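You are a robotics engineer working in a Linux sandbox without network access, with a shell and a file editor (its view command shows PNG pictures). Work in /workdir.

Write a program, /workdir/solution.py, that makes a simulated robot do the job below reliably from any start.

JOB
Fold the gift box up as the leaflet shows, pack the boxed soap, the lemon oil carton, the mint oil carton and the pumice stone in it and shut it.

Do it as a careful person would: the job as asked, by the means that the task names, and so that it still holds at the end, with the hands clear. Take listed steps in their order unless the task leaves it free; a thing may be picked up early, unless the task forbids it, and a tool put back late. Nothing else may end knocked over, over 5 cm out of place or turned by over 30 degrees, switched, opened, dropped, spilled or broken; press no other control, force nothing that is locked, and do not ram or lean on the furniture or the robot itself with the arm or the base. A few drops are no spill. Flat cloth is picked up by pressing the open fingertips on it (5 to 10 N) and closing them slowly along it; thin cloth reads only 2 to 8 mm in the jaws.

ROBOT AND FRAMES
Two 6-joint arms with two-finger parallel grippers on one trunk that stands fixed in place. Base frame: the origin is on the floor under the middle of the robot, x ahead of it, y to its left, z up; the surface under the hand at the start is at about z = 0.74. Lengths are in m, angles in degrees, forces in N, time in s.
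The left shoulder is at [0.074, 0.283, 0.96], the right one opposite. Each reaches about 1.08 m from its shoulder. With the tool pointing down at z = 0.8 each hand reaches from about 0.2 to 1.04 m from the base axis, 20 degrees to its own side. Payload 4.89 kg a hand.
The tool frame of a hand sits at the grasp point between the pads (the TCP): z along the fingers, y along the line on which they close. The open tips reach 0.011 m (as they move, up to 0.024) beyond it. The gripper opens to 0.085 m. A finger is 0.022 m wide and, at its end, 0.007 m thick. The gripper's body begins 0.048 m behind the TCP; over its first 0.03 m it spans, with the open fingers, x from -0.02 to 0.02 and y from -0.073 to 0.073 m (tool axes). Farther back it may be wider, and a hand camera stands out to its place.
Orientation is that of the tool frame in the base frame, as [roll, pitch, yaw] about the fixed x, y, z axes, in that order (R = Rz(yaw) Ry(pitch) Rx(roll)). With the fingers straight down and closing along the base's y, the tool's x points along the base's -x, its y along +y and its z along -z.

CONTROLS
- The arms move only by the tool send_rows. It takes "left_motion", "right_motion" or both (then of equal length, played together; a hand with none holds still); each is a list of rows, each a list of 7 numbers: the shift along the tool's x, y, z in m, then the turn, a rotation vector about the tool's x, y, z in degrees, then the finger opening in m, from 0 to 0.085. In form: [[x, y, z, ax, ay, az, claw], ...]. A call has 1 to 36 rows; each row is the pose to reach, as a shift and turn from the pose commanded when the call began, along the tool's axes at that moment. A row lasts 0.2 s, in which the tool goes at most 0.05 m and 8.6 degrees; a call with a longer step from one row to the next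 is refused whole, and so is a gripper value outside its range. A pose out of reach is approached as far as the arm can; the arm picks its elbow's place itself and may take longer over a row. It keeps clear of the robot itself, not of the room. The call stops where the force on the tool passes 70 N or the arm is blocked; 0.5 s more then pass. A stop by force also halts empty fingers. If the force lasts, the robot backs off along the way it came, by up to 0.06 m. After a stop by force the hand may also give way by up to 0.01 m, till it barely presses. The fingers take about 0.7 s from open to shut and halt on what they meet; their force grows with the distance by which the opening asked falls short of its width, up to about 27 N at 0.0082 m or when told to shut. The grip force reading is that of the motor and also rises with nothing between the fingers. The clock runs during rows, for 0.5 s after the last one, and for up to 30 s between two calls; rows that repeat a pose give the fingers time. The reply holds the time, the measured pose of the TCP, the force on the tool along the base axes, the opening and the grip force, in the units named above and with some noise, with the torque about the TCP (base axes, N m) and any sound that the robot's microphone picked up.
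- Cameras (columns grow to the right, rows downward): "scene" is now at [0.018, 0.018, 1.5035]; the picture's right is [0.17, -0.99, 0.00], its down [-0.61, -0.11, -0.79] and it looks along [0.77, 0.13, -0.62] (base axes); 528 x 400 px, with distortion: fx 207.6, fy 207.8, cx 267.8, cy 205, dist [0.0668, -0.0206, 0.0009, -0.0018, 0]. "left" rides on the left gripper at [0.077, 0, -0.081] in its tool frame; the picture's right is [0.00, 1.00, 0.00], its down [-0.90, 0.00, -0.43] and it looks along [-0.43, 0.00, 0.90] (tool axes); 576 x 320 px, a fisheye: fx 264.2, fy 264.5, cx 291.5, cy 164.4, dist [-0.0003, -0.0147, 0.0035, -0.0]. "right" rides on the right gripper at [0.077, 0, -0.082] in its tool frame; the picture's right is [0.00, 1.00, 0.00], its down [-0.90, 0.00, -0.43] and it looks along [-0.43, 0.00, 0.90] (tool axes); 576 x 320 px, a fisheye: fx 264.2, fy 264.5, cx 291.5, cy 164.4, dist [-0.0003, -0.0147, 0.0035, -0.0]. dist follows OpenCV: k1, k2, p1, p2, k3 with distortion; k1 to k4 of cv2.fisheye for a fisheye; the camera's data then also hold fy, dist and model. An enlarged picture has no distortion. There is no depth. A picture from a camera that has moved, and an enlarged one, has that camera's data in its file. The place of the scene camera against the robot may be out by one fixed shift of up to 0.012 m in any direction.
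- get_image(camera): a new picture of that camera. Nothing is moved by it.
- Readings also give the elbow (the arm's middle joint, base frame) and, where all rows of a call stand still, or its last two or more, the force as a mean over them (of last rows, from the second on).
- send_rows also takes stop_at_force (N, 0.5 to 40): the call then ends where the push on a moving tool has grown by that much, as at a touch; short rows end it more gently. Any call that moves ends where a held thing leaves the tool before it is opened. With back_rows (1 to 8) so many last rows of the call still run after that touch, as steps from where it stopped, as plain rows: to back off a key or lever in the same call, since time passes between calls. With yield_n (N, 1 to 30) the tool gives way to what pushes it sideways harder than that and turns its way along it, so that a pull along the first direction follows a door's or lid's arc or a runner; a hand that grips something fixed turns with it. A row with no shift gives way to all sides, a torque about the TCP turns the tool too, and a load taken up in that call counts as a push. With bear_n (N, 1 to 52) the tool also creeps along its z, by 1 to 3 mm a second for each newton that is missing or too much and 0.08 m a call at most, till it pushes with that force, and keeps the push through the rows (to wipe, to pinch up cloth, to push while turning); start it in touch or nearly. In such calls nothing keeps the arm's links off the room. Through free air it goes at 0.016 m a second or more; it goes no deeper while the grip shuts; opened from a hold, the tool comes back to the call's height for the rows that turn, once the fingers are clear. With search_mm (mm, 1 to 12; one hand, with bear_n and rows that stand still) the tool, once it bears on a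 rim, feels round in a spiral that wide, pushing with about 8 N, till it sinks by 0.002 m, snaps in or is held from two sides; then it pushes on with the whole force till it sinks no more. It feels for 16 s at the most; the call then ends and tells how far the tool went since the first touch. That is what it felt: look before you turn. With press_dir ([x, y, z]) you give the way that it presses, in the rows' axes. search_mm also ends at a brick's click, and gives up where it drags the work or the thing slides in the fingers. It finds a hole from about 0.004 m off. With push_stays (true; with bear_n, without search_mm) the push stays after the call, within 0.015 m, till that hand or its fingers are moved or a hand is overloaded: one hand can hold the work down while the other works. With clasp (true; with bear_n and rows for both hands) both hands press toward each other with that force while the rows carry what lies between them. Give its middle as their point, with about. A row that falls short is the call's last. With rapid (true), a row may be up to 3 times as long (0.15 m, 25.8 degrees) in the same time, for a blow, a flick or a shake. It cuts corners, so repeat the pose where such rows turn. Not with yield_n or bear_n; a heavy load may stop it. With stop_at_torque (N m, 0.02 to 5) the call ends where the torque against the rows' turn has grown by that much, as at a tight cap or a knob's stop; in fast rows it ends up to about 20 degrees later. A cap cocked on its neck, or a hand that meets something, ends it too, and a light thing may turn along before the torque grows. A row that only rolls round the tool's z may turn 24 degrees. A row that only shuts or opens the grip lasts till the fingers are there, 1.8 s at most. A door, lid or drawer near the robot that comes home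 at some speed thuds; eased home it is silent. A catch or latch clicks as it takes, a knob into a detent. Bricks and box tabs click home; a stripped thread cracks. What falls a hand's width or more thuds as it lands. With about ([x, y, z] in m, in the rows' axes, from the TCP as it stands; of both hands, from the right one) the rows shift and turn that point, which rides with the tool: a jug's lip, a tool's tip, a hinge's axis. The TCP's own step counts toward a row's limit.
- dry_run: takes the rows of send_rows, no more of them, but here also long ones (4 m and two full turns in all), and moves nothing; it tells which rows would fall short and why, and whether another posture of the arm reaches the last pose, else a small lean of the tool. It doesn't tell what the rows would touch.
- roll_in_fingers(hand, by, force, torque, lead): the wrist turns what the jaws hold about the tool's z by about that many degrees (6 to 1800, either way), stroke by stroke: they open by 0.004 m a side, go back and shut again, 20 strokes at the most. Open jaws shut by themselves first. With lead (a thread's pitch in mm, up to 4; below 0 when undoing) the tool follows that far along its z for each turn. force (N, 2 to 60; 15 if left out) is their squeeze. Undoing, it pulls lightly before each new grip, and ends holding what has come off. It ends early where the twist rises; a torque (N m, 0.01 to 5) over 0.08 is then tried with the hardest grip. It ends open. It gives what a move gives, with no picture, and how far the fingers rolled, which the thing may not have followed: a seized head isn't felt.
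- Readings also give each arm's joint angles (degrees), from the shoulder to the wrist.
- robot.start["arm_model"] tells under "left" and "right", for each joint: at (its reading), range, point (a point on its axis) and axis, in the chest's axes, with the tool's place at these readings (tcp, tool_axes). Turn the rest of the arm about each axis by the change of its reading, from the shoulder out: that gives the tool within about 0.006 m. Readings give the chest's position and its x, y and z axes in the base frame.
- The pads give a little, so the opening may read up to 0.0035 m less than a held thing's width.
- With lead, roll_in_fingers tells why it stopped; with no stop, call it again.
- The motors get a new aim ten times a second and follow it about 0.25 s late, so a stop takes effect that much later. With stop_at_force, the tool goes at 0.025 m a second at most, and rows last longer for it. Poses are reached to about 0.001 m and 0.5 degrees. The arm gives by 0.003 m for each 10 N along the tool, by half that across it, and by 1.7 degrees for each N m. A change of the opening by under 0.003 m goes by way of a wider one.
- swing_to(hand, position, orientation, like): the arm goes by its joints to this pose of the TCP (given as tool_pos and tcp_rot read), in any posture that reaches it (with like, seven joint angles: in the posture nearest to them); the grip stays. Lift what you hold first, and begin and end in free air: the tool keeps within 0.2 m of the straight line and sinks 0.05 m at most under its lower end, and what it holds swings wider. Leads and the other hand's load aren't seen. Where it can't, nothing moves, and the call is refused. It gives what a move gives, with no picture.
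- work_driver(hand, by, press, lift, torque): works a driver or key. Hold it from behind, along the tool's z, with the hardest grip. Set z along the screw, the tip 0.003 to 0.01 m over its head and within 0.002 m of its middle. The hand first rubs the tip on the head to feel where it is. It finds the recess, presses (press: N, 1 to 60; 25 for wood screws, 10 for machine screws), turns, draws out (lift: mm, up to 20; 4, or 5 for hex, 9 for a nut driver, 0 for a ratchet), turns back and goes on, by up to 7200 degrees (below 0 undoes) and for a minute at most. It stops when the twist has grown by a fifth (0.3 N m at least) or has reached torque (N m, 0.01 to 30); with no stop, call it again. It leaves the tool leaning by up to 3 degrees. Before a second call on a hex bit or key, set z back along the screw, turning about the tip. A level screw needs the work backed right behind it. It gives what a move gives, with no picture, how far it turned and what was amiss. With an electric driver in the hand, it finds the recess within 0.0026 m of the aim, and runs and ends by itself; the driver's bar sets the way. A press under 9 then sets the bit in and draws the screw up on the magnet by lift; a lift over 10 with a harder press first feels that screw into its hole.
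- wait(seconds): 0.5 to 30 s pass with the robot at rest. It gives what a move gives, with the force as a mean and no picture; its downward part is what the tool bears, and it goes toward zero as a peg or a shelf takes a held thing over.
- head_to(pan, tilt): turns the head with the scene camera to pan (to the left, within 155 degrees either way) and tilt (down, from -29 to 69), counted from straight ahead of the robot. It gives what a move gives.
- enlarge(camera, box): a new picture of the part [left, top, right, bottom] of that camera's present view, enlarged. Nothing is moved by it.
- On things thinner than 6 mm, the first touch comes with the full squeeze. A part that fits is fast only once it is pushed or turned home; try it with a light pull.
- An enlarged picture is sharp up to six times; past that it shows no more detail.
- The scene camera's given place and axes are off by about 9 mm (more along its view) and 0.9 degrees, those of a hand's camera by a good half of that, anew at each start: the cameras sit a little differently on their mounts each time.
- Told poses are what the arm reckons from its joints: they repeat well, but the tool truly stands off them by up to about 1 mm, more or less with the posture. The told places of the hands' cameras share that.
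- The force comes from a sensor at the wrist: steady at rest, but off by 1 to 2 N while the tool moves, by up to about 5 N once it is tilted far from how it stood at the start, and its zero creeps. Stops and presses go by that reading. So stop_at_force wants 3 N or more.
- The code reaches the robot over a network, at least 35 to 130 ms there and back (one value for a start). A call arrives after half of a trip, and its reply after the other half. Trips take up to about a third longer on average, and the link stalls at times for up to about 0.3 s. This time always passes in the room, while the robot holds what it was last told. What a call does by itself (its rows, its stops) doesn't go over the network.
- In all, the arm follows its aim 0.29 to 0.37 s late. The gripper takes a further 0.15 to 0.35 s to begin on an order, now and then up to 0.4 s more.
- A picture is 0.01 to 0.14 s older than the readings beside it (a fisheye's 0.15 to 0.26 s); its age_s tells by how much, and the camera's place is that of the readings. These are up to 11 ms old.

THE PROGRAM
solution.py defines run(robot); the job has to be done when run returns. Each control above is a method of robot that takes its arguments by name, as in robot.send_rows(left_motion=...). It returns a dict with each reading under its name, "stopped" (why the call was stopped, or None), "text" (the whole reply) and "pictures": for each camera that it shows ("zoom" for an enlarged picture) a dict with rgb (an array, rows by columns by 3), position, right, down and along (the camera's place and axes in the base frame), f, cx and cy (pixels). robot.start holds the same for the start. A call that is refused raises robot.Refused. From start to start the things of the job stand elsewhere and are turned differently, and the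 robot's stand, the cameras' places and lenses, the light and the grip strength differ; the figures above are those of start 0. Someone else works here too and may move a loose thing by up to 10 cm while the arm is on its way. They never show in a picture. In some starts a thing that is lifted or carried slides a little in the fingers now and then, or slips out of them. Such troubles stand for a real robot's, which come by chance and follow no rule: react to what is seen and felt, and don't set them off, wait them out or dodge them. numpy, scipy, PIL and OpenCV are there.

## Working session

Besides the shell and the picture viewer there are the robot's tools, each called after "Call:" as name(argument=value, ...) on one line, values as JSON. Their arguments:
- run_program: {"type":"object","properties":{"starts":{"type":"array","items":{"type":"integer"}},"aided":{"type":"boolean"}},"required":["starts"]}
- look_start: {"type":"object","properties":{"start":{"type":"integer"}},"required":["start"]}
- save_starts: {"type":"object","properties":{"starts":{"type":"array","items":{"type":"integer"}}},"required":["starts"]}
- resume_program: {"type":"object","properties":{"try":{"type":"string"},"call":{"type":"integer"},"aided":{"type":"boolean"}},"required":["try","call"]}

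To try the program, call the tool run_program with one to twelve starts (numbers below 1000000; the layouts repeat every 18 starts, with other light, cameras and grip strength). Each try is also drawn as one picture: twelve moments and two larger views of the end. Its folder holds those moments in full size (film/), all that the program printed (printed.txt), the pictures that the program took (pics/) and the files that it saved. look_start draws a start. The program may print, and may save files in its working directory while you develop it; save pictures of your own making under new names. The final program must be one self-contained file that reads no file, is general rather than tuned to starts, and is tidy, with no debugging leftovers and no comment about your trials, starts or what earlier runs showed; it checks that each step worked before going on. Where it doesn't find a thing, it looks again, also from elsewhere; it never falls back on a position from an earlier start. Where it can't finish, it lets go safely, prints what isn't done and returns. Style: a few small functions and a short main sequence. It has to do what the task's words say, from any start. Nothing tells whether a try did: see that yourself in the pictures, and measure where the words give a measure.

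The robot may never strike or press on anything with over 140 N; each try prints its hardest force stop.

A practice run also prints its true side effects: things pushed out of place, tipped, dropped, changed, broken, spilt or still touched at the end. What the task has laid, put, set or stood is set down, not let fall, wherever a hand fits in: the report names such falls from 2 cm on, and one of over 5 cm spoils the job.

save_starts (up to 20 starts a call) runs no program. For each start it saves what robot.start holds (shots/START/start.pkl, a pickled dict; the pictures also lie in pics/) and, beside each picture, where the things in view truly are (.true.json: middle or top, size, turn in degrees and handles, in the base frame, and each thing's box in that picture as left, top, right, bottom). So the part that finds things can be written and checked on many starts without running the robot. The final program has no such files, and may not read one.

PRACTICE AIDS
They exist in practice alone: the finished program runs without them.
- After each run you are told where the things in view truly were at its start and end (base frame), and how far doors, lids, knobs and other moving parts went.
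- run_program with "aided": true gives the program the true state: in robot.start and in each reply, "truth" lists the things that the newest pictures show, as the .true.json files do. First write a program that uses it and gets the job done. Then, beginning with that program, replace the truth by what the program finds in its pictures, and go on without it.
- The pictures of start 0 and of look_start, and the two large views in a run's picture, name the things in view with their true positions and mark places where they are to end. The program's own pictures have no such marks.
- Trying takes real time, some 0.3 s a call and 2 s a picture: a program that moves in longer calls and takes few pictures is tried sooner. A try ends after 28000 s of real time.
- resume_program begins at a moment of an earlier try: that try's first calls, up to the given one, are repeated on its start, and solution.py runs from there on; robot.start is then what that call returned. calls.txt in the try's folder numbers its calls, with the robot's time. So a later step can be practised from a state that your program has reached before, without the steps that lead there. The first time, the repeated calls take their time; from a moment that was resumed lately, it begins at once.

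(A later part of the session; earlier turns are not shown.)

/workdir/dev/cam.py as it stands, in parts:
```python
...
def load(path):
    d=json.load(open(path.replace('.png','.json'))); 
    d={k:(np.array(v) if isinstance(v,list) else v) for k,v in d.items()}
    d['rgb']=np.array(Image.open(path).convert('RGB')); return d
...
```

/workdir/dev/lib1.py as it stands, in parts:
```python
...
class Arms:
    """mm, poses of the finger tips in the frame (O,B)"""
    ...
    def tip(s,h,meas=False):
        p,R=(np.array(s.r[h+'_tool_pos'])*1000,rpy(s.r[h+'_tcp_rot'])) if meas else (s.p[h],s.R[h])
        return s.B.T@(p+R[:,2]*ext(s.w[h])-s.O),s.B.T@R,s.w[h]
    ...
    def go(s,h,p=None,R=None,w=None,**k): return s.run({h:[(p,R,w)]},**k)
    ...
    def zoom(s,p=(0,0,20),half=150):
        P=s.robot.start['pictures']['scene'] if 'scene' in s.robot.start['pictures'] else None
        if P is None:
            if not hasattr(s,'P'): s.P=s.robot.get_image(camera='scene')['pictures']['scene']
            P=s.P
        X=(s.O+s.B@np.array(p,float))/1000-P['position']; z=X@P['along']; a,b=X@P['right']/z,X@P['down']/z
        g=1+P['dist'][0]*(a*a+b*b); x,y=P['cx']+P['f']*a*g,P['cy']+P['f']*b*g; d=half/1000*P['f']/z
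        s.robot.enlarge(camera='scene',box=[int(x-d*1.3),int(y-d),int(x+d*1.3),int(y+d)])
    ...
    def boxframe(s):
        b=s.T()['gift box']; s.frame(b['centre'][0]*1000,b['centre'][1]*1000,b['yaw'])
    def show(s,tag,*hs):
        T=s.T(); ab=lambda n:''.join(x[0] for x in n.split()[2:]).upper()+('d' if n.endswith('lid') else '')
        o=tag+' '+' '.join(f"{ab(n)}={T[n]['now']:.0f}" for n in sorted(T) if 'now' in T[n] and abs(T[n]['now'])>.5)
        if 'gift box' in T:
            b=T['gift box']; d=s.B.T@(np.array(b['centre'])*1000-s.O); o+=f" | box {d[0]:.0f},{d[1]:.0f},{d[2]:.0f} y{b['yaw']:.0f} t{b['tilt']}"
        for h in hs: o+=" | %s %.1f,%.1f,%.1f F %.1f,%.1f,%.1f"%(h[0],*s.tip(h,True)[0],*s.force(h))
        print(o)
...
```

```bash
cd /workdir; ls; ls runs; cat dev/lib1.py
```

```text
dev
pics
runs
shots
solution.py
start0
002_start1
003_start0
004_start9
005_start0
006_start0
007_start13
008_start13
009_start13
010_start13
011_start13
012_start13
013_start13
014_start15
015_start13
016_start13
017_start13
018_start13
import numpy as np, cv2, json, pickle
from scipy.spatial.transform import Rotation as Rot
L,Rr='left','right'
def rpy(r): return Rot.from_euler('xyz', r, degrees=True).as_matrix()
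def rot(axis,deg):
    a=np.array(axis,float); return Rot.from_rotvec(a/np.linalg.norm(a)*np.radians(deg)).as_matrix()
def down(yaw,lean=0,to=0):
    """tool x along yaw; body leaning by lean toward direction to"""
    c,s=np.cos(np.radians(yaw)),np.sin(np.radians(yaw))
    return rot([-np.sin(np.radians(to)),np.cos(np.radians(to)),0],lean)@np.array([[c,s,0],[s,-c,0],[0,0,-1.]])
def ext(w): return np.interp(w,[0,20,40,60,85],[24.2,24.2,22.6,19.1,11.2])
cosd=lambda a:np.cos(np.radians(a)); sind=lambda a:np.sin(np.radians(a))
class Arms:
    """mm, poses of the finger tips in the frame (O,B)"""
    def __init__(s,robot):
        s.robot=robot; s.r=robot.start; s.O=np.zeros(3); s.B=np.eye(3); s.p={}; s.R={}; s.w={}
        for h in (L,Rr): s.sync(h); s.w[h]=min(85,s.r[h+'_width']*1000)
    def sync(s,h): s.p[h]=np.array(s.r[h+'_tool_pos'])*1000; s.R[h]=rpy(s.r[h+'_tcp_rot'])
    def frame(s,x,y,yaw,z=740): s.O=np.array([x,y,z]); s.B=rot([0,0,1],yaw)
    def tip(s,h,meas=False):
        p,R=(np.array(s.r[h+'_tool_pos'])*1000,rpy(s.r[h+'_tcp_rot'])) if meas else (s.p[h],s.R[h])
        return s.B.T@(p+R[:,2]*ext(s.w[h])-s.O),s.B.T@R,s.w[h]
    def force(s,h): return s.B.T@np.array(s.r[h+'_ft_force'])
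    def run(s,paths,v=30,va=8,**k):
        """paths: hand -> list of (tip,R,w), same length"""
        cur={h:s.tip(h) for h in paths}; rows={h:[] for h in paths}
        for i in range(len(next(iter(paths.values())))):
            seg={};n=1
            for h in paths:
                q=list(paths[h][i])+[None,None]; p0,R0,w0=cur[h]
                p1=p0 if q[0] is None else np.array(q[0],float); R1=R0 if q[1] is None else q[1]; w1=w0 if q[2] is None else q[2]
                rv=Rot.from_matrix(R0.T@R1).as_rotvec(); seg[h]=(p0,p1,R0,rv,w0,w1); cur[h]=(p1,R1,w1)
                n=max(n,int(np.ceil(max(np.linalg.norm(p1-p0)/v,np.degrees(np.linalg.norm(rv))/va)-1e-6)))
            for h,(p0,p1,R0,rv,w0,w1) in seg.items():
                for j in range(1,n+1):
                    R=s.B@R0@Rot.from_rotvec(rv*j/n).as_matrix(); w=w0+(w1-w0)*j/n
                    rows[h].append((s.O+s.B@(p0+(p1-p0)*j/n)-R[:,2]*ext(w),R,w))
        N=len(rows[h])
        for a in range(0,N,36):
            m={h+'_motion':[[float(x) for x in list(s.R[h].T@(q-s.p[h])/1000)+list(Rot.from_matrix(s.R[h].T@Q).as_rotvec(degrees=True))+[min(.085,max(0,w/1000))]] for q,Q,w in rows[h][a:a+36]] for h in rows}
            s.r=s.robot.send_rows(**m,**k)
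            for h in rows: s.p[h],s.R[h],s.w[h]=rows[h][a:a+36][-1]
            if s.r['stopped'] or 'bear_n' in k:
                for h in rows: s.p[h]=np.array(s.r[h+'_tool_pos'])*1000
                if s.r['stopped']:
                    if 'as was asked' not in s.r['stopped']: print('STOP',s.r['stopped'])
                    for h in rows: s.sync(h)
                    break
        extra=[l for l in s.r['text'].split('\n') if not l.startswith(('t:','left_','right_','chest','head','left joints','right joints','truth','stopped in','stops so far'))]
        if extra: print('  >>',extra)
        return s.r
    def go(s,h,p=None,R=None,w=None,**k): return s.run({h:[(p,R,w)]},**k)
    def wait(s,t=.5): s.r=s.robot.wait(seconds=t); return s.r
    def zoom(s,p=(0,0,20),half=150):
        P=s.robot.start['pictures']['scene'] if 'scene' in s.robot.start['pictures'] else None
        if P is None:
            if not hasattr(s,'P'): s.P=s.robot.get_image(camera='scene')['pictures']['scene']
            P=s.P
        X=(s.O+s.B@np.array(p,float))/1000-P['position']; z=X@P['along']; a,b=X@P['right']/z,X@P['down']/z
        g=1+P['dist'][0]*(a*a+b*b); x,y=P['cx']+P['f']*a*g,P['cy']+P['f']*b*g; d=half/1000*P['f']/z
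        s.robot.enlarge(camera='scene',box=[int(x-d*1.3),int(y-d),int(x+d*1.3),int(y+d)])
    def T(s):
        s.TT=getattr(s,'TT',{})
        for t in s.r.get('truth',[]): s.TT[t['name']]=t
        return {t['name']:t for t in s.r.get('truth',[])}
    def boxframe(s):
        b=s.T()['gift box']; s.frame(b['centre'][0]*1000,b['centre'][1]*1000,b['yaw'])
    def show(s,tag,*hs):
        T=s.T(); ab=lambda n:''.join(x[0] for x in n.split()[2:]).upper()+('d' if n.endswith('lid') else '')
        o=tag+' '+' '.join(f"{ab(n)}={T[n]['now']:.0f}" for n in sorted(T) if 'now' in T[n] and abs(T[n]['now'])>.5)
        if 'gift box' in T:
            b=T['gift box']; d=s.B.T@(np.array(b['centre'])*1000-s.O); o+=f" | box {d[0]:.0f},{d[1]:.0f},{d[2]:.0f} y{b['yaw']:.0f} t{b['tilt']}"
        for h in hs: o+=" | %s %.1f,%.1f,%.1f F %.1f,%.1f,%.1f"%(h[0],*s.tip(h,True)[0],*s.force(h))
        print(o)
    def hold(s,h,n=12,rows=5):
        d=s.R[h].T@np.array([0,0,-1.])
        return s.run({h:[(None,)]*rows},bear_n=n,push_stays=True,press_dir=[float(x) for x in d])
```

```bash
cd /workdir; cat dev/ops1.py dev/ops2.py; cat dev/cam.py; cat dev/sheet.py; ls start0 start0/pics
```

```text
Z=np.array([0,0,1.])
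def lift(A,h,o,az,Lp,y0=0):
    """o hinge point, az outward direction; returns to-box function"""
    F=rot(Z,az); o=np.array(o,float)
    W=lambda p,R,w=40:(o+F@np.array(p,float),F@R,w)
    x0=Lp+11+9; R0=rot(Z,4)@down(0)
    A.run({h:[W((x0,0,90),R0),W((x0,0,7),R0)]})
    A.run({h:[W((x0,0,-4),R0)]},stop_at_force=3,v=3)
    z=A.tip(h)[0][2]+.7; A.run({h:[W((x0,0,z),R0)]})
    A.run({h:[W((x0-16,0,z),R0)]},stop_at_force=3,v=1.5); A.show('edge',h)
    e=(F.T@(A.tip(h)[0]-o))[0]-11-26*sind(4)
    def pose(x,zz,roll,yaw,lean,side):
        R=rot([0,1,0],lean)@rot(Z,yaw)@rot([1,0,0],roll)@down(0)
        return W(np.array([x,side*26,zz])-R@np.array([-11,-26*side,0]),R)
    drop=lambda t:Lp-np.sqrt(Lp**2-t*t)
    P=[pose(e-3.5,z,0,4,0,1)]*2+[pose(e-4-drop(t),z+t,np.degrees(t/52),4,0,1) for t in (2.5,5,7.5,10)]
    P+=[pose(e-4-drop(10)+k,z+10,11,y,0,1) for y,k in((2,0),(0,0),(-2,1),(-4,3))]
    A.run({h:P}); A.show('over',h)
    return W,e,z
def raise_side(A,h,s):
    Lp=43.3
    W,e,z=lift(A,h,(s*91.5,0,0),90-90*s,Lp)
    x0=e-Lp
    def pose(a,r,lean,k):
        R=rot([0,1,0],lean)@rot(Z,-4*k)@rot([1,0,0],11*k)@down(0)
        if a<=60: c=np.array([x0+r*cosd(a),-26,z+r*sind(a)])-R@np.array([-11,26,-9])
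        else: c=np.array([x0+r*cosd(a),-26,z+1.4+r*sind(a)])-R@np.array([-11,26,0])
        return W(c,R)
    A.run({h:[pose(a,Lp-3.5+(a-16)/20,min(25,a-12),min(1,(60-a)/20)) for a in (16,20,24,28,32,36,40,45,50,55,60)]}); A.show('60',h)
    A.run({h:[pose(a,34,25,0) for a in range(62,143,8)]}); A.show('135',h)
    A.run({h:[pose(a,34,25,0) for a in (120,105,90,75,62)]+[W((60,0,50),down(0,25,0),0)]}); A.show('rel',h)
def fold_ear(A,h,s,t):
    """s side, t=-1 front, +1 back"""
    az=90-90*s
    def pose(u,v,z,lean): return ((s*u,t*v,z),down(az,lean,az),0)
    A.run({h:[pose(135,110,70,25),pose(125,110,12,25)]})
    for i,q in enumerate([(100,110,12,25),(82,108,12,22),(66,98,12,15),(55,80,12,8),(54,58,12,4),(62,40,12,0),(72,32,12,0),(76,32,12,0)]):
        A.run({h:[pose(*q)]},v=5); A.show(f' {q}',h)
    A.run({h:[pose(60,35,14,0),pose(45,55,14,0),pose(45,80,14,0),pose(45,80,70,0)]},v=10); A.show('rel')

def fold_ear(A,h,s,t,flip=0):
    """s side, t=-1 front, +1 back; (u,v) of the inner finger's pad face"""
    az=90-90*s; yaw=-90+flip
    def pose(u,v,z,lean,w=0): return ((s*(u+w/2),t*v,z),down(yaw,lean,az),w)
    A.run({h:[pose(135,110,70,25),pose(125,110,12,25)]})
    A.run({h:[pose(*q) for q in [(100,110,12,25),(82,108,12,22),(66,100,12,12),(62,92,14,0)]]},v=6); A.show(' p1',h)
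    for q in [(62,90,15,0,46),(62,60,15,0,46),(66,36,15,0,42),(80,36,15,0,20),(87,36,15,0,8)]:
        A.run({h:[pose(*q)]+[(None,)]*3},v=5); A.show(f' {q} %.1f'%(A.r[h+'_width']*1000),h)
    A.run({h:[pose(66,36,15,0,44)]*4+[pose(66,36,75,0,44)]},v=10); A.show('rel')
def fold_front(A,h):
    Lp=92
    W,e,z=lift(A,h,(0,-71.6,0),-90,Lp)
    x0=e-Lp
    def pose(a,r,lean,k):
        R=rot([0,1,0],lean)@rot(Z,-4*k)@rot([1,0,0],11*k)@down(0)
        return W(np.array([x0+r*cosd(a),-26,z+r*sind(a)])-R@np.array([-11,26,-9]),R)
    A.run({h:[pose(a,Lp-3.5-(a-6)/6,min(30,(a-6)*1.5),min(1,(40-a)/15)) for a in (8,10,13,16,19,22,26,30,35,40)]}); A.show('40',h); A.zoom((0,-60,30),120)
    for a in (55,70,85,95):
        A.run({h:[pose(a,80,30,0)]},v=6); A.show(f'{a}',h)
    A.zoom((0,-60,30),120)
    return W,x0
import numpy as np, cv2, json
from PIL import Image
def load(path):
    d=json.load(open(path.replace('.png','.json'))); 
    d={k:(np.array(v) if isinstance(v,list) else v) for k,v in d.items()}
    d['rgb']=np.array(Image.open(path).convert('RGB')); return d
def project(p,X):
    X=np.asarray(X,float)-p['position']
    x,y,z=X@p['right'],X@p['down'],X@p['along']
    m=p.get('model')
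    if m=='fisheye':
        r=np.hypot(x,y)+1e-12; t=np.arctan2(r,z); k=p['dist']
        td=t*(1+k[0]*t**2+k[1]*t**4+k[2]*t**6+k[3]*t**8); a,b=x/r*td,y/r*td
    else:
        a,b=x/z,y/z
        if m=='radial':
            k=p['dist']; r2=a*a+b*b; g=1+k[0]*r2+k[1]*r2**2+k[4]*r2**3
            a,b=a*g+2*k[2]*a*b+k[3]*(r2+2*a*a),b*g+k[2]*(r2+2*b*b)+2*k[3]*a*b
    return np.stack([p['cx']+p['f']*a,p['cy']+p.get('fy',p['f'])*b],-1)
def ortho(p,c,yaw,u0,u1,v0,v1,res,z):
    u,v=np.meshgrid(np.arange(u0,u1,res),np.arange(v1,v0,-res))
    cs,sn=np.cos(np.radians(yaw)),np.sin(np.radians(yaw))
    X=np.stack([c[0]+cs*u-sn*v,c[1]+sn*u+cs*v,np.full_like(u,z)],-1)
    q=project(p,X).astype(np.float32)
    return cv2.remap(p['rgb'],q[...,0],q[...,1],cv2.INTER_CUBIC)
import sys,glob,os
from PIL import Image,ImageDraw
d=sys.argv[1] if len(sys.argv)>1 and sys.argv[1]!='-' else max(glob.glob('runs/*'),key=os.path.getmtime)
sc=float(sys.argv[2]) if len(sys.argv)>2 else .75
f=[x for x in sorted(glob.glob(d+'/pics/*.png')) if not os.path.basename(x).startswith('000') and not x.endswith('scene.png')]
if len(sys.argv)>3: f=eval('f['+sys.argv[3]+']')
w,h=int(528*sc),int(400*sc); nc=min(len(f),max(1,1600//w))
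W=Image.new('RGB',(w*nc,h*((len(f)+nc-1)//nc)))
for i,x in enumerate(f):
    m=Image.open(x); m.thumbnail((w,h)); ImageDraw.Draw(m).text((3,3),os.path.basename(x)[:-4],fill='yellow'); W.paste(m,(w*(i%nc),h*(i//nc)))
W.save('dev/o.png'); print(d,len(f))
start0:
pics

start0/pics:
000_left.json
000_left.png
000_right.json
000_right.png
000_scene.json
000_scene.png
```

```bash
cd /workdir; ls runs/018_start13 runs/018_start13/*; sed -n 45,80p runs/018_start13/calls.txt | cut -c1-250; tail -60 runs/018_start13/printed.txt; tail -20 solution.py
```

```text
runs/018_start13/calls.txt
runs/018_start13/film.png
runs/018_start13/printed.txt
runs/018_start13/solution.py

runs/018_start13:
calls.txt
film
film.png
pics
printed.txt
solution.py

runs/018_start13/film:
00_0s.png
01_13s.png
02_31s.png
03_44s.png
04_58s.png
05_69s.png
06_89s.png
07_102s.png
08_117s.png
09_132s.png
10_159s.png
11_170s.png

runs/018_start13/pics:
000_left.json
000_left.png
000_right.json
000_right.png
000_scene.json
000_scene.png
044_zoom.json
044_zoom.png
082_zoom.json
082_zoom.png
095_zoom.json
095_zoom.png
101_zoom.json
101_zoom.png
45 105.9 s send_rows
46 110.3 s send_rows
47 112.6 s send_rows
48 115.1 s send_rows
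49 117.5 s send_rows
50 119.6 s send_rows
51 121.1 s send_rows
52 123.9 s send_rows
53 126.2 s send_rows
54 129.7 s send_rows
55 132.1 s send_rows
56 134.6 s send_rows
57 136.9 s send_rows
58 138.4 s send_rows
59 140.1 s send_rows
60 143.7 s send_rows
61 143.8 s enlarge
62 145.4 s send_rows
63 148.5 s send_rows
64 150.0 s send_rows
65 151.8 s send_rows
66 153.6 s send_rows
67 155.2 s send_rows
68 156.1 s send_rows
69 158.7 s send_rows
70 161.5 s send_rows
71 164.2 s send_rows
72 164.3 s enlarge
73 165.9 s send_rows
74 167.4 s send_rows
75 168.9 s send_rows
76 170.3 s send_rows
77 170.4 s enlarge
rel LBE=-1 LFE=-1 LS=69 | box 0,1,1 y-87 t0 | l -151.6,1.0,49.7 F -0.3,0.3,-0.3
 p1 LBE=-1 LFE=76 LS=78 | box 0,1,1 y-87 t0 | l -61.5,-91.3,14.5 F -1.0,0.1,-0.2
 (62, 90, 15, 0, 46) 45.9 LBE=-1 LFE=80 LS=69 | box 0,1,1 y-87 t0 | l -85.2,-88.8,14.9 F -0.2,-0.2,0.3
 (62, 60, 15, 0, 46) 45.9 LBE=-1 LFE=122 LS=68 | box 0,1,1 y-87 t0 | l -84.8,-59.4,14.5 F -0.9,-1.0,-1.6
 (66, 36, 15, 0, 42) 42.2 LBE=-1 LFE=147 LS=68 | box 0,3,1 y-88 t0 | l -87.2,-35.1,13.7 F -0.8,-1.5,-2.4
 (80, 36, 15, 0, 20) 23.1 LBE=-1 LFE=160 LS=78 | box 0,3,1 y-88 t0 | l -90.1,-35.9,14.2 F -0.2,0.0,-0.2
 (87, 36, 15, 0, 8) 8.8 LBE=-1 LFE=172 LS=89 | box 0,3,1 y-88 t0 | l -89.6,-34.9,15.0 F 3.7,1.0,1.0
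rel LBE=-1 LFE=94 LS=63 | box 0,3,1 y-88 t0
 p1 LBE=78 LS=78 | box 0,3,1 y-88 t0 | l -61.7,92.6,13.6 F -0.8,0.7,-0.1
 (62, 90, 15, 0, 46) 46.2 LBE=83 LS=68 | box 0,3,1 y-88 t0 | l -84.8,90.5,14.5 F -0.1,0.6,0.0
 (62, 60, 15, 0, 46) 46.2 LBE=125 LFE=94 LS=68 | box 0,3,1 y-87 t0 | l -85.0,61.2,14.2 F -0.9,1.8,-0.4
 (66, 36, 15, 0, 42) 42.8 LBE=145 LFE=94 LS=70 | box 0,2,1 y-87 t0 | l -86.5,36.4,14.4 F -0.1,0.7,0.0
 (80, 36, 15, 0, 20) 20.1 LBE=164 LFE=94 LS=81 | box 0,2,1 y-87 t0 | l -89.6,36.7,15.2 F -0.5,0.5,0.9
 (87, 36, 15, 0, 8) 9.2 LBE=172 LFE=94 LS=89 | box 0,2,1 y-87 t0 | l -89.1,36.2,14.2 F 3.1,-1.5,0.8
rel LBE=96 LFE=94 LS=65 | box 0,2,1 y-87 t0
edge LBE=96 LFE=94 LS=65 | box 0,2,1 y-87 t0 | r 147.0,-0.5,0.3 F 1.6,-0.2,-0.7
over LBE=96 LFE=94 LS=65 RS=11 | box -1,3,1 y-87 t0 | r 144.7,0.6,4.7 F 9.5,0.4,-1.1
60 LBE=96 LFE=94 LS=65 RS=58 | box -2,3,1 y-87 t0 | r 119.8,0.8,24.4 F 5.6,-0.4,-1.6
135 LBE=96 LFE=94 LS=65 RBE=-3 RFE=-3 RS=136 | box -2,3,1 y-87 t0 | r 75.9,0.8,21.0 F 7.4,-2.0,4.5
rel LBE=96 LFE=94 LS=65 RBE=-1 RFE=-1 RS=69 | box -2,3,1 y-87 t0 | r 151.0,-0.0,49.8 F 2.0,-0.2,-1.4
 p1 LBE=96 LFE=94 LS=65 RBE=-1 RFE=72 RS=76 | box -2,3,1 y-87 t0 | r 62.2,-91.5,13.4 F 0.5,-1.2,-0.1
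 (62, 90, 15, 0, 46) 46.2 LBE=96 LFE=94 LS=65 RBE=-1 RFE=76 RS=68 | box -2,3,1 y-87 t0 | r 85.2,-89.1,14.7 F 0.2,-1.1,-0.3
 (62, 60, 15, 0, 46) 46.2 LBE=96 LFE=94 LS=65 RBE=-1 RFE=119 RS=67 | box -2,3,1 y-87 t0 | r 84.8,-59.3,14.4 F 0.4,-1.3,-0.7
 (66, 36, 15, 0, 42) 42.8 LBE=96 LFE=94 LS=65 RBE=-1 RFE=146 RS=66 | box -2,4,1 y-86 t0 | r 87.2,-35.6,13.8 F 0.9,-3.0,-2.6
 (80, 36, 15, 0, 20) 23.5 LBE=96 LFE=94 LS=65 RBE=-1 RFE=161 RS=76 | box -2,4,1 y-86 t0 | r 89.9,-35.2,14.0 F 0.9,-1.3,0.3
 (87, 36, 15, 0, 8) 8.8 LBE=96 LFE=94 LS=65 RBE=-1 RFE=172 RS=88 | box -1,3,1 y-87 t0 | r 88.4,-35.4,14.1 F -7.0,0.8,-0.2
rel LBE=96 LFE=94 LS=65 RBE=-1 RFE=96 RS=62 | box -1,4,1 y-87 t0
  >> ['right hand out of reach, approached as far as the arm can: row 14 (row 14: joint 3 at its end (1 is at the shoulder); short by 0.006 m and 6.0 degrees)']
 p1 LBE=96 LFE=94 LS=65 RBE=74 RS=76 | box -1,4,1 y-87 t0 | r 64.1,95.9,12.3 F 1.0,0.0,-0.4
 (62, 90, 15, 0, 46) 46.2 LBE=96 LFE=94 LS=65 RBE=78 RS=69 | box -1,4,1 y-87 t0 | r 86.9,93.9,10.6 F 0.7,-0.3,-0.9
 (62, 60, 15, 0, 46) 46.2 LBE=96 LFE=94 LS=65 RBE=125 RFE=95 RS=65 | box -1,4,1 y-87 t0 | r 87.3,63.9,11.2 F 1.0,-0.7,-0.4
 (66, 36, 15, 0, 42) 42.5 LBE=96 LFE=94 LS=65 RBE=149 RFE=95 RS=61 | box -1,4,1 y-87 t0 | r 88.7,40.0,10.5 F 0.4,0.5,-0.4
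STOP stopped in row 4 (left hand): the force on the tool passed its limit at 70 N (the readings are from after the stop); the commanded pose is now the measured one
  >> ['stops so far: 1, the hardest at 70 N']
 (80, 36, 15, 0, 20) 20.4 LBE=96 LFE=94 LS=65 RBE=170 RFE=95 RS=70 | box -1,4,1 y-86 t0 | r 92.4,39.1,6.4 F 1.3,0.0,-1.5
  >> ['stops so far: 1, the hardest at 70 N']
 (87, 36, 15, 0, 8) 9.5 BW=1 LBE=96 LFE=94 LS=65 RBE=172 RFE=95 RS=87 | box 3,3,5 y-87 t2 | r 91.1,35.4,14.5 F 1.6,0.8,-2.8
  >> ['stops so far: 1, the hardest at 70 N']
rel LBE=95 LFE=94 LS=65 RBE=96 RFE=95 RS=67 | box 2,3,1 y-87 t0
  >> ['stops so far: 1, the hardest at 70 N']
  >> ['stops so far: 1, the hardest at 70 N']
  >> ['stops so far: 1, the hardest at 70 N']
  >> ['stops so far: 1, the hardest at 70 N']
  >> ['stops so far: 1, the hardest at 70 N']
  >> ['stops so far: 1, the hardest at 70 N']
  >> ['stops so far: 1, the hardest at 70 N']
  >> ['stops so far: 1, the hardest at 70 N']
edge LBE=95 LFE=94 LS=65 RBE=96 RFE=95 RS=67 | box 2,4,1 y-87 t0 | l -1.1,-171.5,-3.6 F -0.2,0.2,-0.1
  >> ['stops so far: 1, the hardest at 70 N']
over FW=4 IW=1 LBE=95 LFE=94 LS=65 RBE=96 RFE=95 RS=67 WT=2 | box 2,6,1 y-87 t0 | l -0.4,-169.0,0.3 F -1.3,-7.4,-0.5
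  >> ['stops so far: 1, the hardest at 70 N']
40 FW=29 IW=10 LBE=95 LFE=94 LS=65 RBE=96 RFE=95 RS=67 WT=11 | box 2,6,1 y-87 t0 | l -0.3,-136.3,36.5 F -1.4,-2.3,-0.5
  >> ['stops so far: 1, the hardest at 70 N']
55 FW=48 IW=6 LBE=95 LFE=94 LS=65 RBE=96 RFE=95 RS=67 WT=8 | box 2,6,1 y-87 t0 | l 0.0,-118.3,48.9 F -0.5,-1.7,-1.1
  >> ['stops so far: 1, the hardest at 70 N']
70 FW=66 IW=5 LBE=95 LFE=94 LS=65 RBE=96 RFE=95 RS=67 WT=7 | box 2,6,1 y-87 t0 | l 0.4,-99.3,58.9 F -1.2,-1.3,-0.4
  >> ['stops so far: 1, the hardest at 70 N']
85 FW=85 IW=5 LBE=95 LFE=94 LS=65 RBE=96 RFE=95 RS=67 WT=6 | box 2,6,1 y-87 t0 | l 0.3,-79.1,63.2 F -0.9,-1.8,-0.9
  >> ['stops so far: 1, the hardest at 70 N']
95 FW=96 IW=4 LBE=95 LFE=105 LS=65 RBE=96 RFE=107 RS=67 WT=6 | box 2,6,1 y-87 t0 | l 0.4,-65.1,62.5 F -0.7,-2.2,-0.5
        return {t['name']:t for t in s.r.get('truth',[])}
    def boxframe(s):
        b=s.T()['gift box']; s.frame(b['centre'][0]*1000,b['centre'][1]*1000,b['yaw'])
    def show(s,tag,*hs):
        T=s.T(); ab=lambda n:''.join(x[0] for x in n.split()[2:]).upper()+('d' if n.endswith('lid') else '')
        o=tag+' '+' '.join(f"{ab(n)}={T[n]['now']:.0f}" for n in sorted(T) if 'now' in T[n] and abs(T[n]['now'])>.5)
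        if 'gift box' in T:
            b=T['gift box']; d=s.B.T@(np.array(b['centre'])*1000-s.O); o+=f" | box {d[0]:.0f},{d[1]:.0f},{d[2]:.0f} y{b['yaw']:.0f} t{b['tilt']}"
        for h in hs: o+=" | %s %.1f,%.1f,%.1f F %.1f,%.1f,%.1f"%(h[0],*s.tip(h,True)[0],*s.force(h))
        print(o)
    def hold(s,h,n=12,rows=5):
        d=s.R[h].T@np.array([0,0,-1.])
        return s.run({h:[(None,)]*rows},bear_n=n,push_stays=True,press_dir=[float(x) for x in d])
def run(robot):
    A=Arms(robot); A.boxframe(); A.w[L]=0; A.w[Rr]=42; A.show('s',L,Rr); print(A.r['right_joint angles'],A.r['left_joint angles'])
    robot.get_image(camera='scene'); A.zoom((0,0,150),300)
    p=A.tip(Rr)[0]
    for w,du in ((36,1),(30,2),(25,2.5),(20,3)):
        A.go(Rr,p+[du,0,0],None,w); A.show(str(w),L,Rr)
    A.zoom((0,0,20),120)
```

View /workdir/start0/pics/000_scene.png

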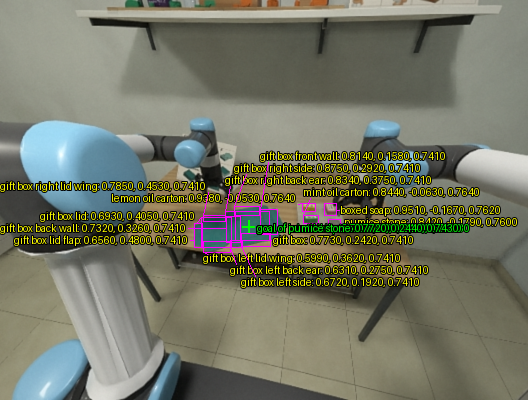

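Call:
resume_program(try="018_start13", call=55, aided=true)

```text
start 13: the program ran to its end; ended at 138 s after 8 calls; force stops 0; side effects: bath box is still touched; bath box right back ear is still touched; picture: runs/019_start13/film.png
truly, at the start (base frame, m): gift box middle [0.739, 0.205, 0.741], turned -79.0 degrees; boxed soap middle [0.951, -0.003, 0.762], turned -88.0 degrees; gift box inside top [0.74, 0.205, 0.743], turned -79.0 degrees; lemon oil carton middle [0.837, 0.001, 0.764], turned -8.0 degrees; mint oil carton middle [0.833, -0.094, 0.764], turned 3.0 degrees; pumice stone middle [0.948, -0.113, 0.76], turned -12.0 degrees; gift box inner wall middle [0.599, 0.178, 0.741], turned to -0.0 degrees (shut 90.0, open 0.0); gift box wall top middle [0.623, 0.183, 0.741], turned to -0.0 degrees (shut 90.0, open 0.0); gift box left front ear middle [0.624, 0.298, 0.741], turned to -0.0 degrees (shut 90.0, open 0.0); goods board middle [0.89, -0.051, 0.744], turned -92.0 degrees; gift box front wall middle [0.647, 0.187, 0.741], turned to -0.0 degrees (shut 90.0, open 0.0); gift box right front ear middle [0.666, 0.076, 0.741], turned to -0.0 degrees (shut 90.0, open 0.0); gift box right side middle [0.76, 0.094, 0.741], turned to 0.0 degrees (shut 90.0, open 0.0); gift box left side middle [0.717, 0.316, 0.741], turned to 0.0 degrees (shut 90.0, open 0.0); gift box right back ear middle [0.851, 0.111, 0.741], turned to 0.0 degrees (shut 90.0, open 0.0)
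truly, at the end (base frame, m): gift box middle [0.71, 0.212, 0.741], turned -87.0 degrees; boxed soap middle [0.951, -0.003, 0.762], turned -88.0 degrees; gift box inside top [0.711, 0.212, 0.743], turned -87.0 degrees; lemon oil carton middle [0.837, 0.001, 0.764], turned -8.0 degrees; mint oil carton middle [0.833, -0.094, 0.764], turned 3.0 degrees; pumice stone middle [0.948, -0.113, 0.76], turned -12.0 degrees; gift box right back ear middle [0.788, 0.135, 0.772], turned to 76.3 degrees (shut 90.0, open 0.0); gift box left side middle [0.704, 0.313, 0.761], turned to 65.2 degrees (shut 90.0, open 0.0); gift box left front ear middle [0.639, 0.284, 0.772], turned to 94.1 degrees (shut 90.0, open 0.0); gift box left back ear middle [0.771, 0.294, 0.771], turned to 95.5 degrees (shut 90.0, open 0.0); gift box right side middle [0.716, 0.11, 0.76], turned to 58.9 degrees (shut 90.0, open 0.0); gift box back wall middle [0.803, 0.218, 0.741], turned to 0.1 degrees (shut 90.0, open 0.0); gift box right lid wing middle [0.899, 0.12, 0.742], turned to 0.0 degrees (shut 90.0, open 0.0); gift box front wall middle [0.616, 0.207, 0.742], turned to 0.0 degrees (shut 90.0, open 0.0); gift box wall top middle [0.592, 0.205, 0.742], turned to -0.0 degrees (shut 90.0, open 0.0); gift box lid middle [0.89, 0.223, 0.742], turned to -0.1 degrees (shut 90.0, open 0.0)
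truly, parts that move: gift box inner wall turns from 90 (shut) to 0 (open) degrees: -0 at the start, -0 to -0 on the way, -0 at the end; gift box wall top turns from 90 (shut) to 0 (open) degrees: -0 at the start, -0 to -0 on the way, -0 at the end; gift box left front ear turns from 90 (shut) to 0 (open) degrees: -0 at the start, -4.6 to 172 on the way, 94.1 at the end; gift box front wall turns from 90 (shut) to 0 (open) degrees: -0 at the start, -0 to 0.1 on the way, 0 at the end; gift box right front ear turns from 90 (shut) to 0 (open) degrees: -0 at the start, -2.9 to 172 on the way, 95.5 at the end; gift box right side turns from 90 (shut) to 0 (open) degrees: 0 at the start, 0 to 136.3 on the way, 58.9 at the end; gift box left side turns from 90 (shut) to 0 (open) degrees: 0 at the start, 0 to 137.3 on the way, 65.2 at the end; gift box right back ear turns from 90 (shut) to 0 (open) degrees: 0 at the start, -2.9 to 78.3 on the way, 76.3 at the end
s LBE=96 LFE=94 LS=65 RBE=78 RS=69 | box 0,0,1 y-87 t0 | l -35.0,-2.2,6.7 F -1.5,-0.9,22.0 | r 87.7,89.9,10.2 F 0.7,-0.3,-0.9
[26.5, 76.1, 0.0, 21.8, 100.2, 84.6, 23.4] [-6.7, 39.8, 0.0, 99.3, 137.4, 64.8, -94.2]
36 LBE=96 LFE=94 LS=65 RBE=77 RS=67 | box 0,0,1 y-87 t0 | l -35.0,-2.2,6.7 F -1.4,-0.8,21.8 | r 88.8,89.8,9.7 F 0.2,-1.7,-1.5
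30 LBE=96 LFE=94 LS=65 RBE=76 RS=64 | box 0,0,1 y-87 t0 | l -35.0,-2.2,6.7 F -1.2,-0.9,21.6 | r 90.2,90.5,10.1 F 0.1,-0.3,0.3
25 LBE=96 LFE=94 LS=65 RBE=76 RS=62 | box 0,0,1 y-87 t0 | l -35.0,-2.2,6.7 F -1.5,-0.4,21.7 | r 89.5,90.0,10.9 F -0.1,1.1,2.4
20 LBE=96 LFE=94 LS=65 RBE=76 RS=59 | box 0,0,1 y-87 t0 | l -35.0,-2.2,6.7 F -1.1,-0.7,21.6 | r 90.2,89.6,11.9 F -1.0,1.3,3.2
```

```bash
cd /workdir; tail -32 runs/018_start13/solution.py; python3 -c "
import pickle
s=pickle.load(open('shots/13/start.pkl','rb'));print(s['arm_model']);print(s.keys())"
```

```text
    for q in [(62,90,15,0,46),(62,60,15,0,46),(66,36,15,0,42),(80,36,15,0,20),(87,36,15,0,8)]:
        A.run({h:[pose(*q)]+[(None,)]*3},v=5); A.show(f' {q} %.1f'%(A.r[h+'_width']*1000),h)
    A.run({h:[pose(66,36,15,0,44)]*4+[pose(66,36,75,0,44)]},v=10); A.show('rel')
def fold_front(A,h):
    Lp=92
    W,e,z=lift(A,h,(0,-71.6,0),-90,Lp)
    x0=e-Lp
    def pose(a,r,lean,k):
        R=rot([0,1,0],lean)@rot(Z,-4*k)@rot([1,0,0],11*k)@down(0)
        return W(np.array([x0+r*cosd(a),-26,z+r*sind(a)])-R@np.array([-11,26,-9]),R)
    A.run({h:[pose(a,Lp-3.5-(a-6)/6,min(30,(a-6)*1.5),min(1,(40-a)/15)) for a in (8,10,13,16,19,22,26,30,35,40)]}); A.show('40',h); A.zoom((0,-60,30),120)
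    for a in (55,70,85,95):
        A.run({h:[pose(a,80,30,0)]},v=6); A.show(f'{a}',h)
    A.zoom((0,-60,30),120)
    return W,x0
def run(robot):
    A=Arms(robot); A.boxframe()
    A.run({L:[((0,40,60),down(-90),85),((0,40,6),)]})
    A.hold(L,8)
    p=A.tip(L)[0]; tgt=A.B.T@(np.array([700+40,215,740])-A.O); tgt[2]=p[2]
    A.run({L:[(tgt,down(-101))]},v=4,va=1.5,bear_n=8)
    A.go(L,A.tip(L)[0]+[0,0,80]); A.boxframe()
    for s,h,g in((-1,L,Rr),(1,Rr,L)):
        az=90+90*s; lean=30 if g==Rr else 25
        A.run({h:[((s*165,0,120),down(az+180),40)],g:[((-s*35,0,120),down(az,lean,az),0)]})
        A.go(g,(-s*35,0,12)); A.hold(g,22)
        raise_side(A,h,s)
        fold_ear(A,h,s,-1); fold_ear(A,h,s,1); A.zoom()
        A.run({h:[((s*100,0,120),)],g:[((-s*35,0,120),)]})
    A.run({L:[((0,-180,120),down(-90),40)],Rr:[((20,30,120),down(0,30,0),0)]})
    A.go(Rr,(20,30,12)); A.hold(Rr,22)
    fold_front(A,L)
{'left': {'at': [7.43, -1.72, 0.0, 100.84, 99.12, 90.0, 7.42], 'range': [[-170.0, 170.0], [-95.0, 112.0], [0.0, 0.0], [2.0, 164.0], [-66.0, 273.0], [-170.0, 170.0], [-175.0, 175.0]], 'point': [[0.06, 0.42, 0.0], [0.0421, 0.2832, 0.0], [0.0421, 0.2832, 0.0], [0.0465, 0.4147, 0.4248], [0.4303, 0.3646, 0.3627], [0.4138, 0.2387, 0.3627], [0.513, 0.2258, 0.2627]], 'axis': [[0.0, 0.0, -1.0], [0.1294, 0.9916, 0.0], [0.0, 0.0, 0.0], [0.1294, 0.9916, 0.0], [-0.1294, -0.9916, 0.0], [0.9916, -0.1294, 0.0], [0.0, 0.0, 1.0]], 'slides': [False, False, False, False, False, False, False], 'tcp': [0.513, 0.2257, 0.1206], 'tool_axes': [[-1.0, 0.0002, 0.0], [0.0002, 1.0, 0.0], [0.0, 0.0, -1.0]]}, 'right': {'at': [7.81, 24.06, 0.0, 79.53, 103.61, 90.0, 7.81], 'range': [[-170.0, 170.0], [-95.0, 112.0], [0.0, 0.0], [2.0, 164.0], [-66.0, 273.0], [-170.0, 170.0], [-175.0, 175.0]], 'point': [[0.06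, -0.42, 0.0], [0.0412, -0.2833, 0.0], [0.0412, -0.2833, 0.0], [0.2307, -0.3895, 0.3881], [0.6082, -0.3377, 0.296], [0.5909, -0.2119, 0.296], [0.6901, -0.1983, 0.196]], 'axis': [[0.0, 0.0, 1.0], [-0.136, 0.9907, 0.0], [0.0, 0.0, 0.0], [-0.136, 0.9907, 0.0], [0.136, -0.9907, 0.0], [-0.9907, -0.136, -0.0003], [0.0003, 0.0001, -1.0]], 'slides': [False, False, False, False, False, False, False], 'tcp': [0.6901, -0.1983, 0.054], 'tool_axes': [[-1.0, 0.0, -0.0003], [0.0, 1.0, 0.0001], [0.0003, 0.0001, -1.0]]}}
dict_keys(['stopped', 'text', 't', 'left_tool_pos', 'left_tcp_rot', 'left_ft_force', 'left_ft_torque', 'left_width', 'left_finger_force', 'left_joint angles', 'left_elbow', 'right_tool_pos', 'right_tcp_rot', 'right_ft_force', 'right_ft_torque', 'right_width', 'right_finger_force', 'right_joint angles', 'right_elbow', 'chest position', 'chest axes', 'head pan, tilt', 'pictures', 'arm_model'])
```

```bash
cd /workdir; cat dev/lib1.py > solution.py; cat >> solution.py <<'E'
def run(robot):
    A=Arms(robot); A.boxframe(); A.w[L]=0; A.w[Rr]=42; A.show('s',L,Rr); print(A.r['right_joint angles'],A.r['left_joint angles'])
    A.zoom((0,0,150),300)
    p=A.tip(Rr)[0]
    for w,du,dz in ((36,1,0),(30,2,-1),(25,2.5,-3),(20,3,-4)):
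        A.go(Rr,p+[du,0,dz],None,w); A.show(str(w),L,Rr); print(A.r['right_joint angles'])
    A.zoom((0,0,20),120)
E
```

```text
(no output)
```

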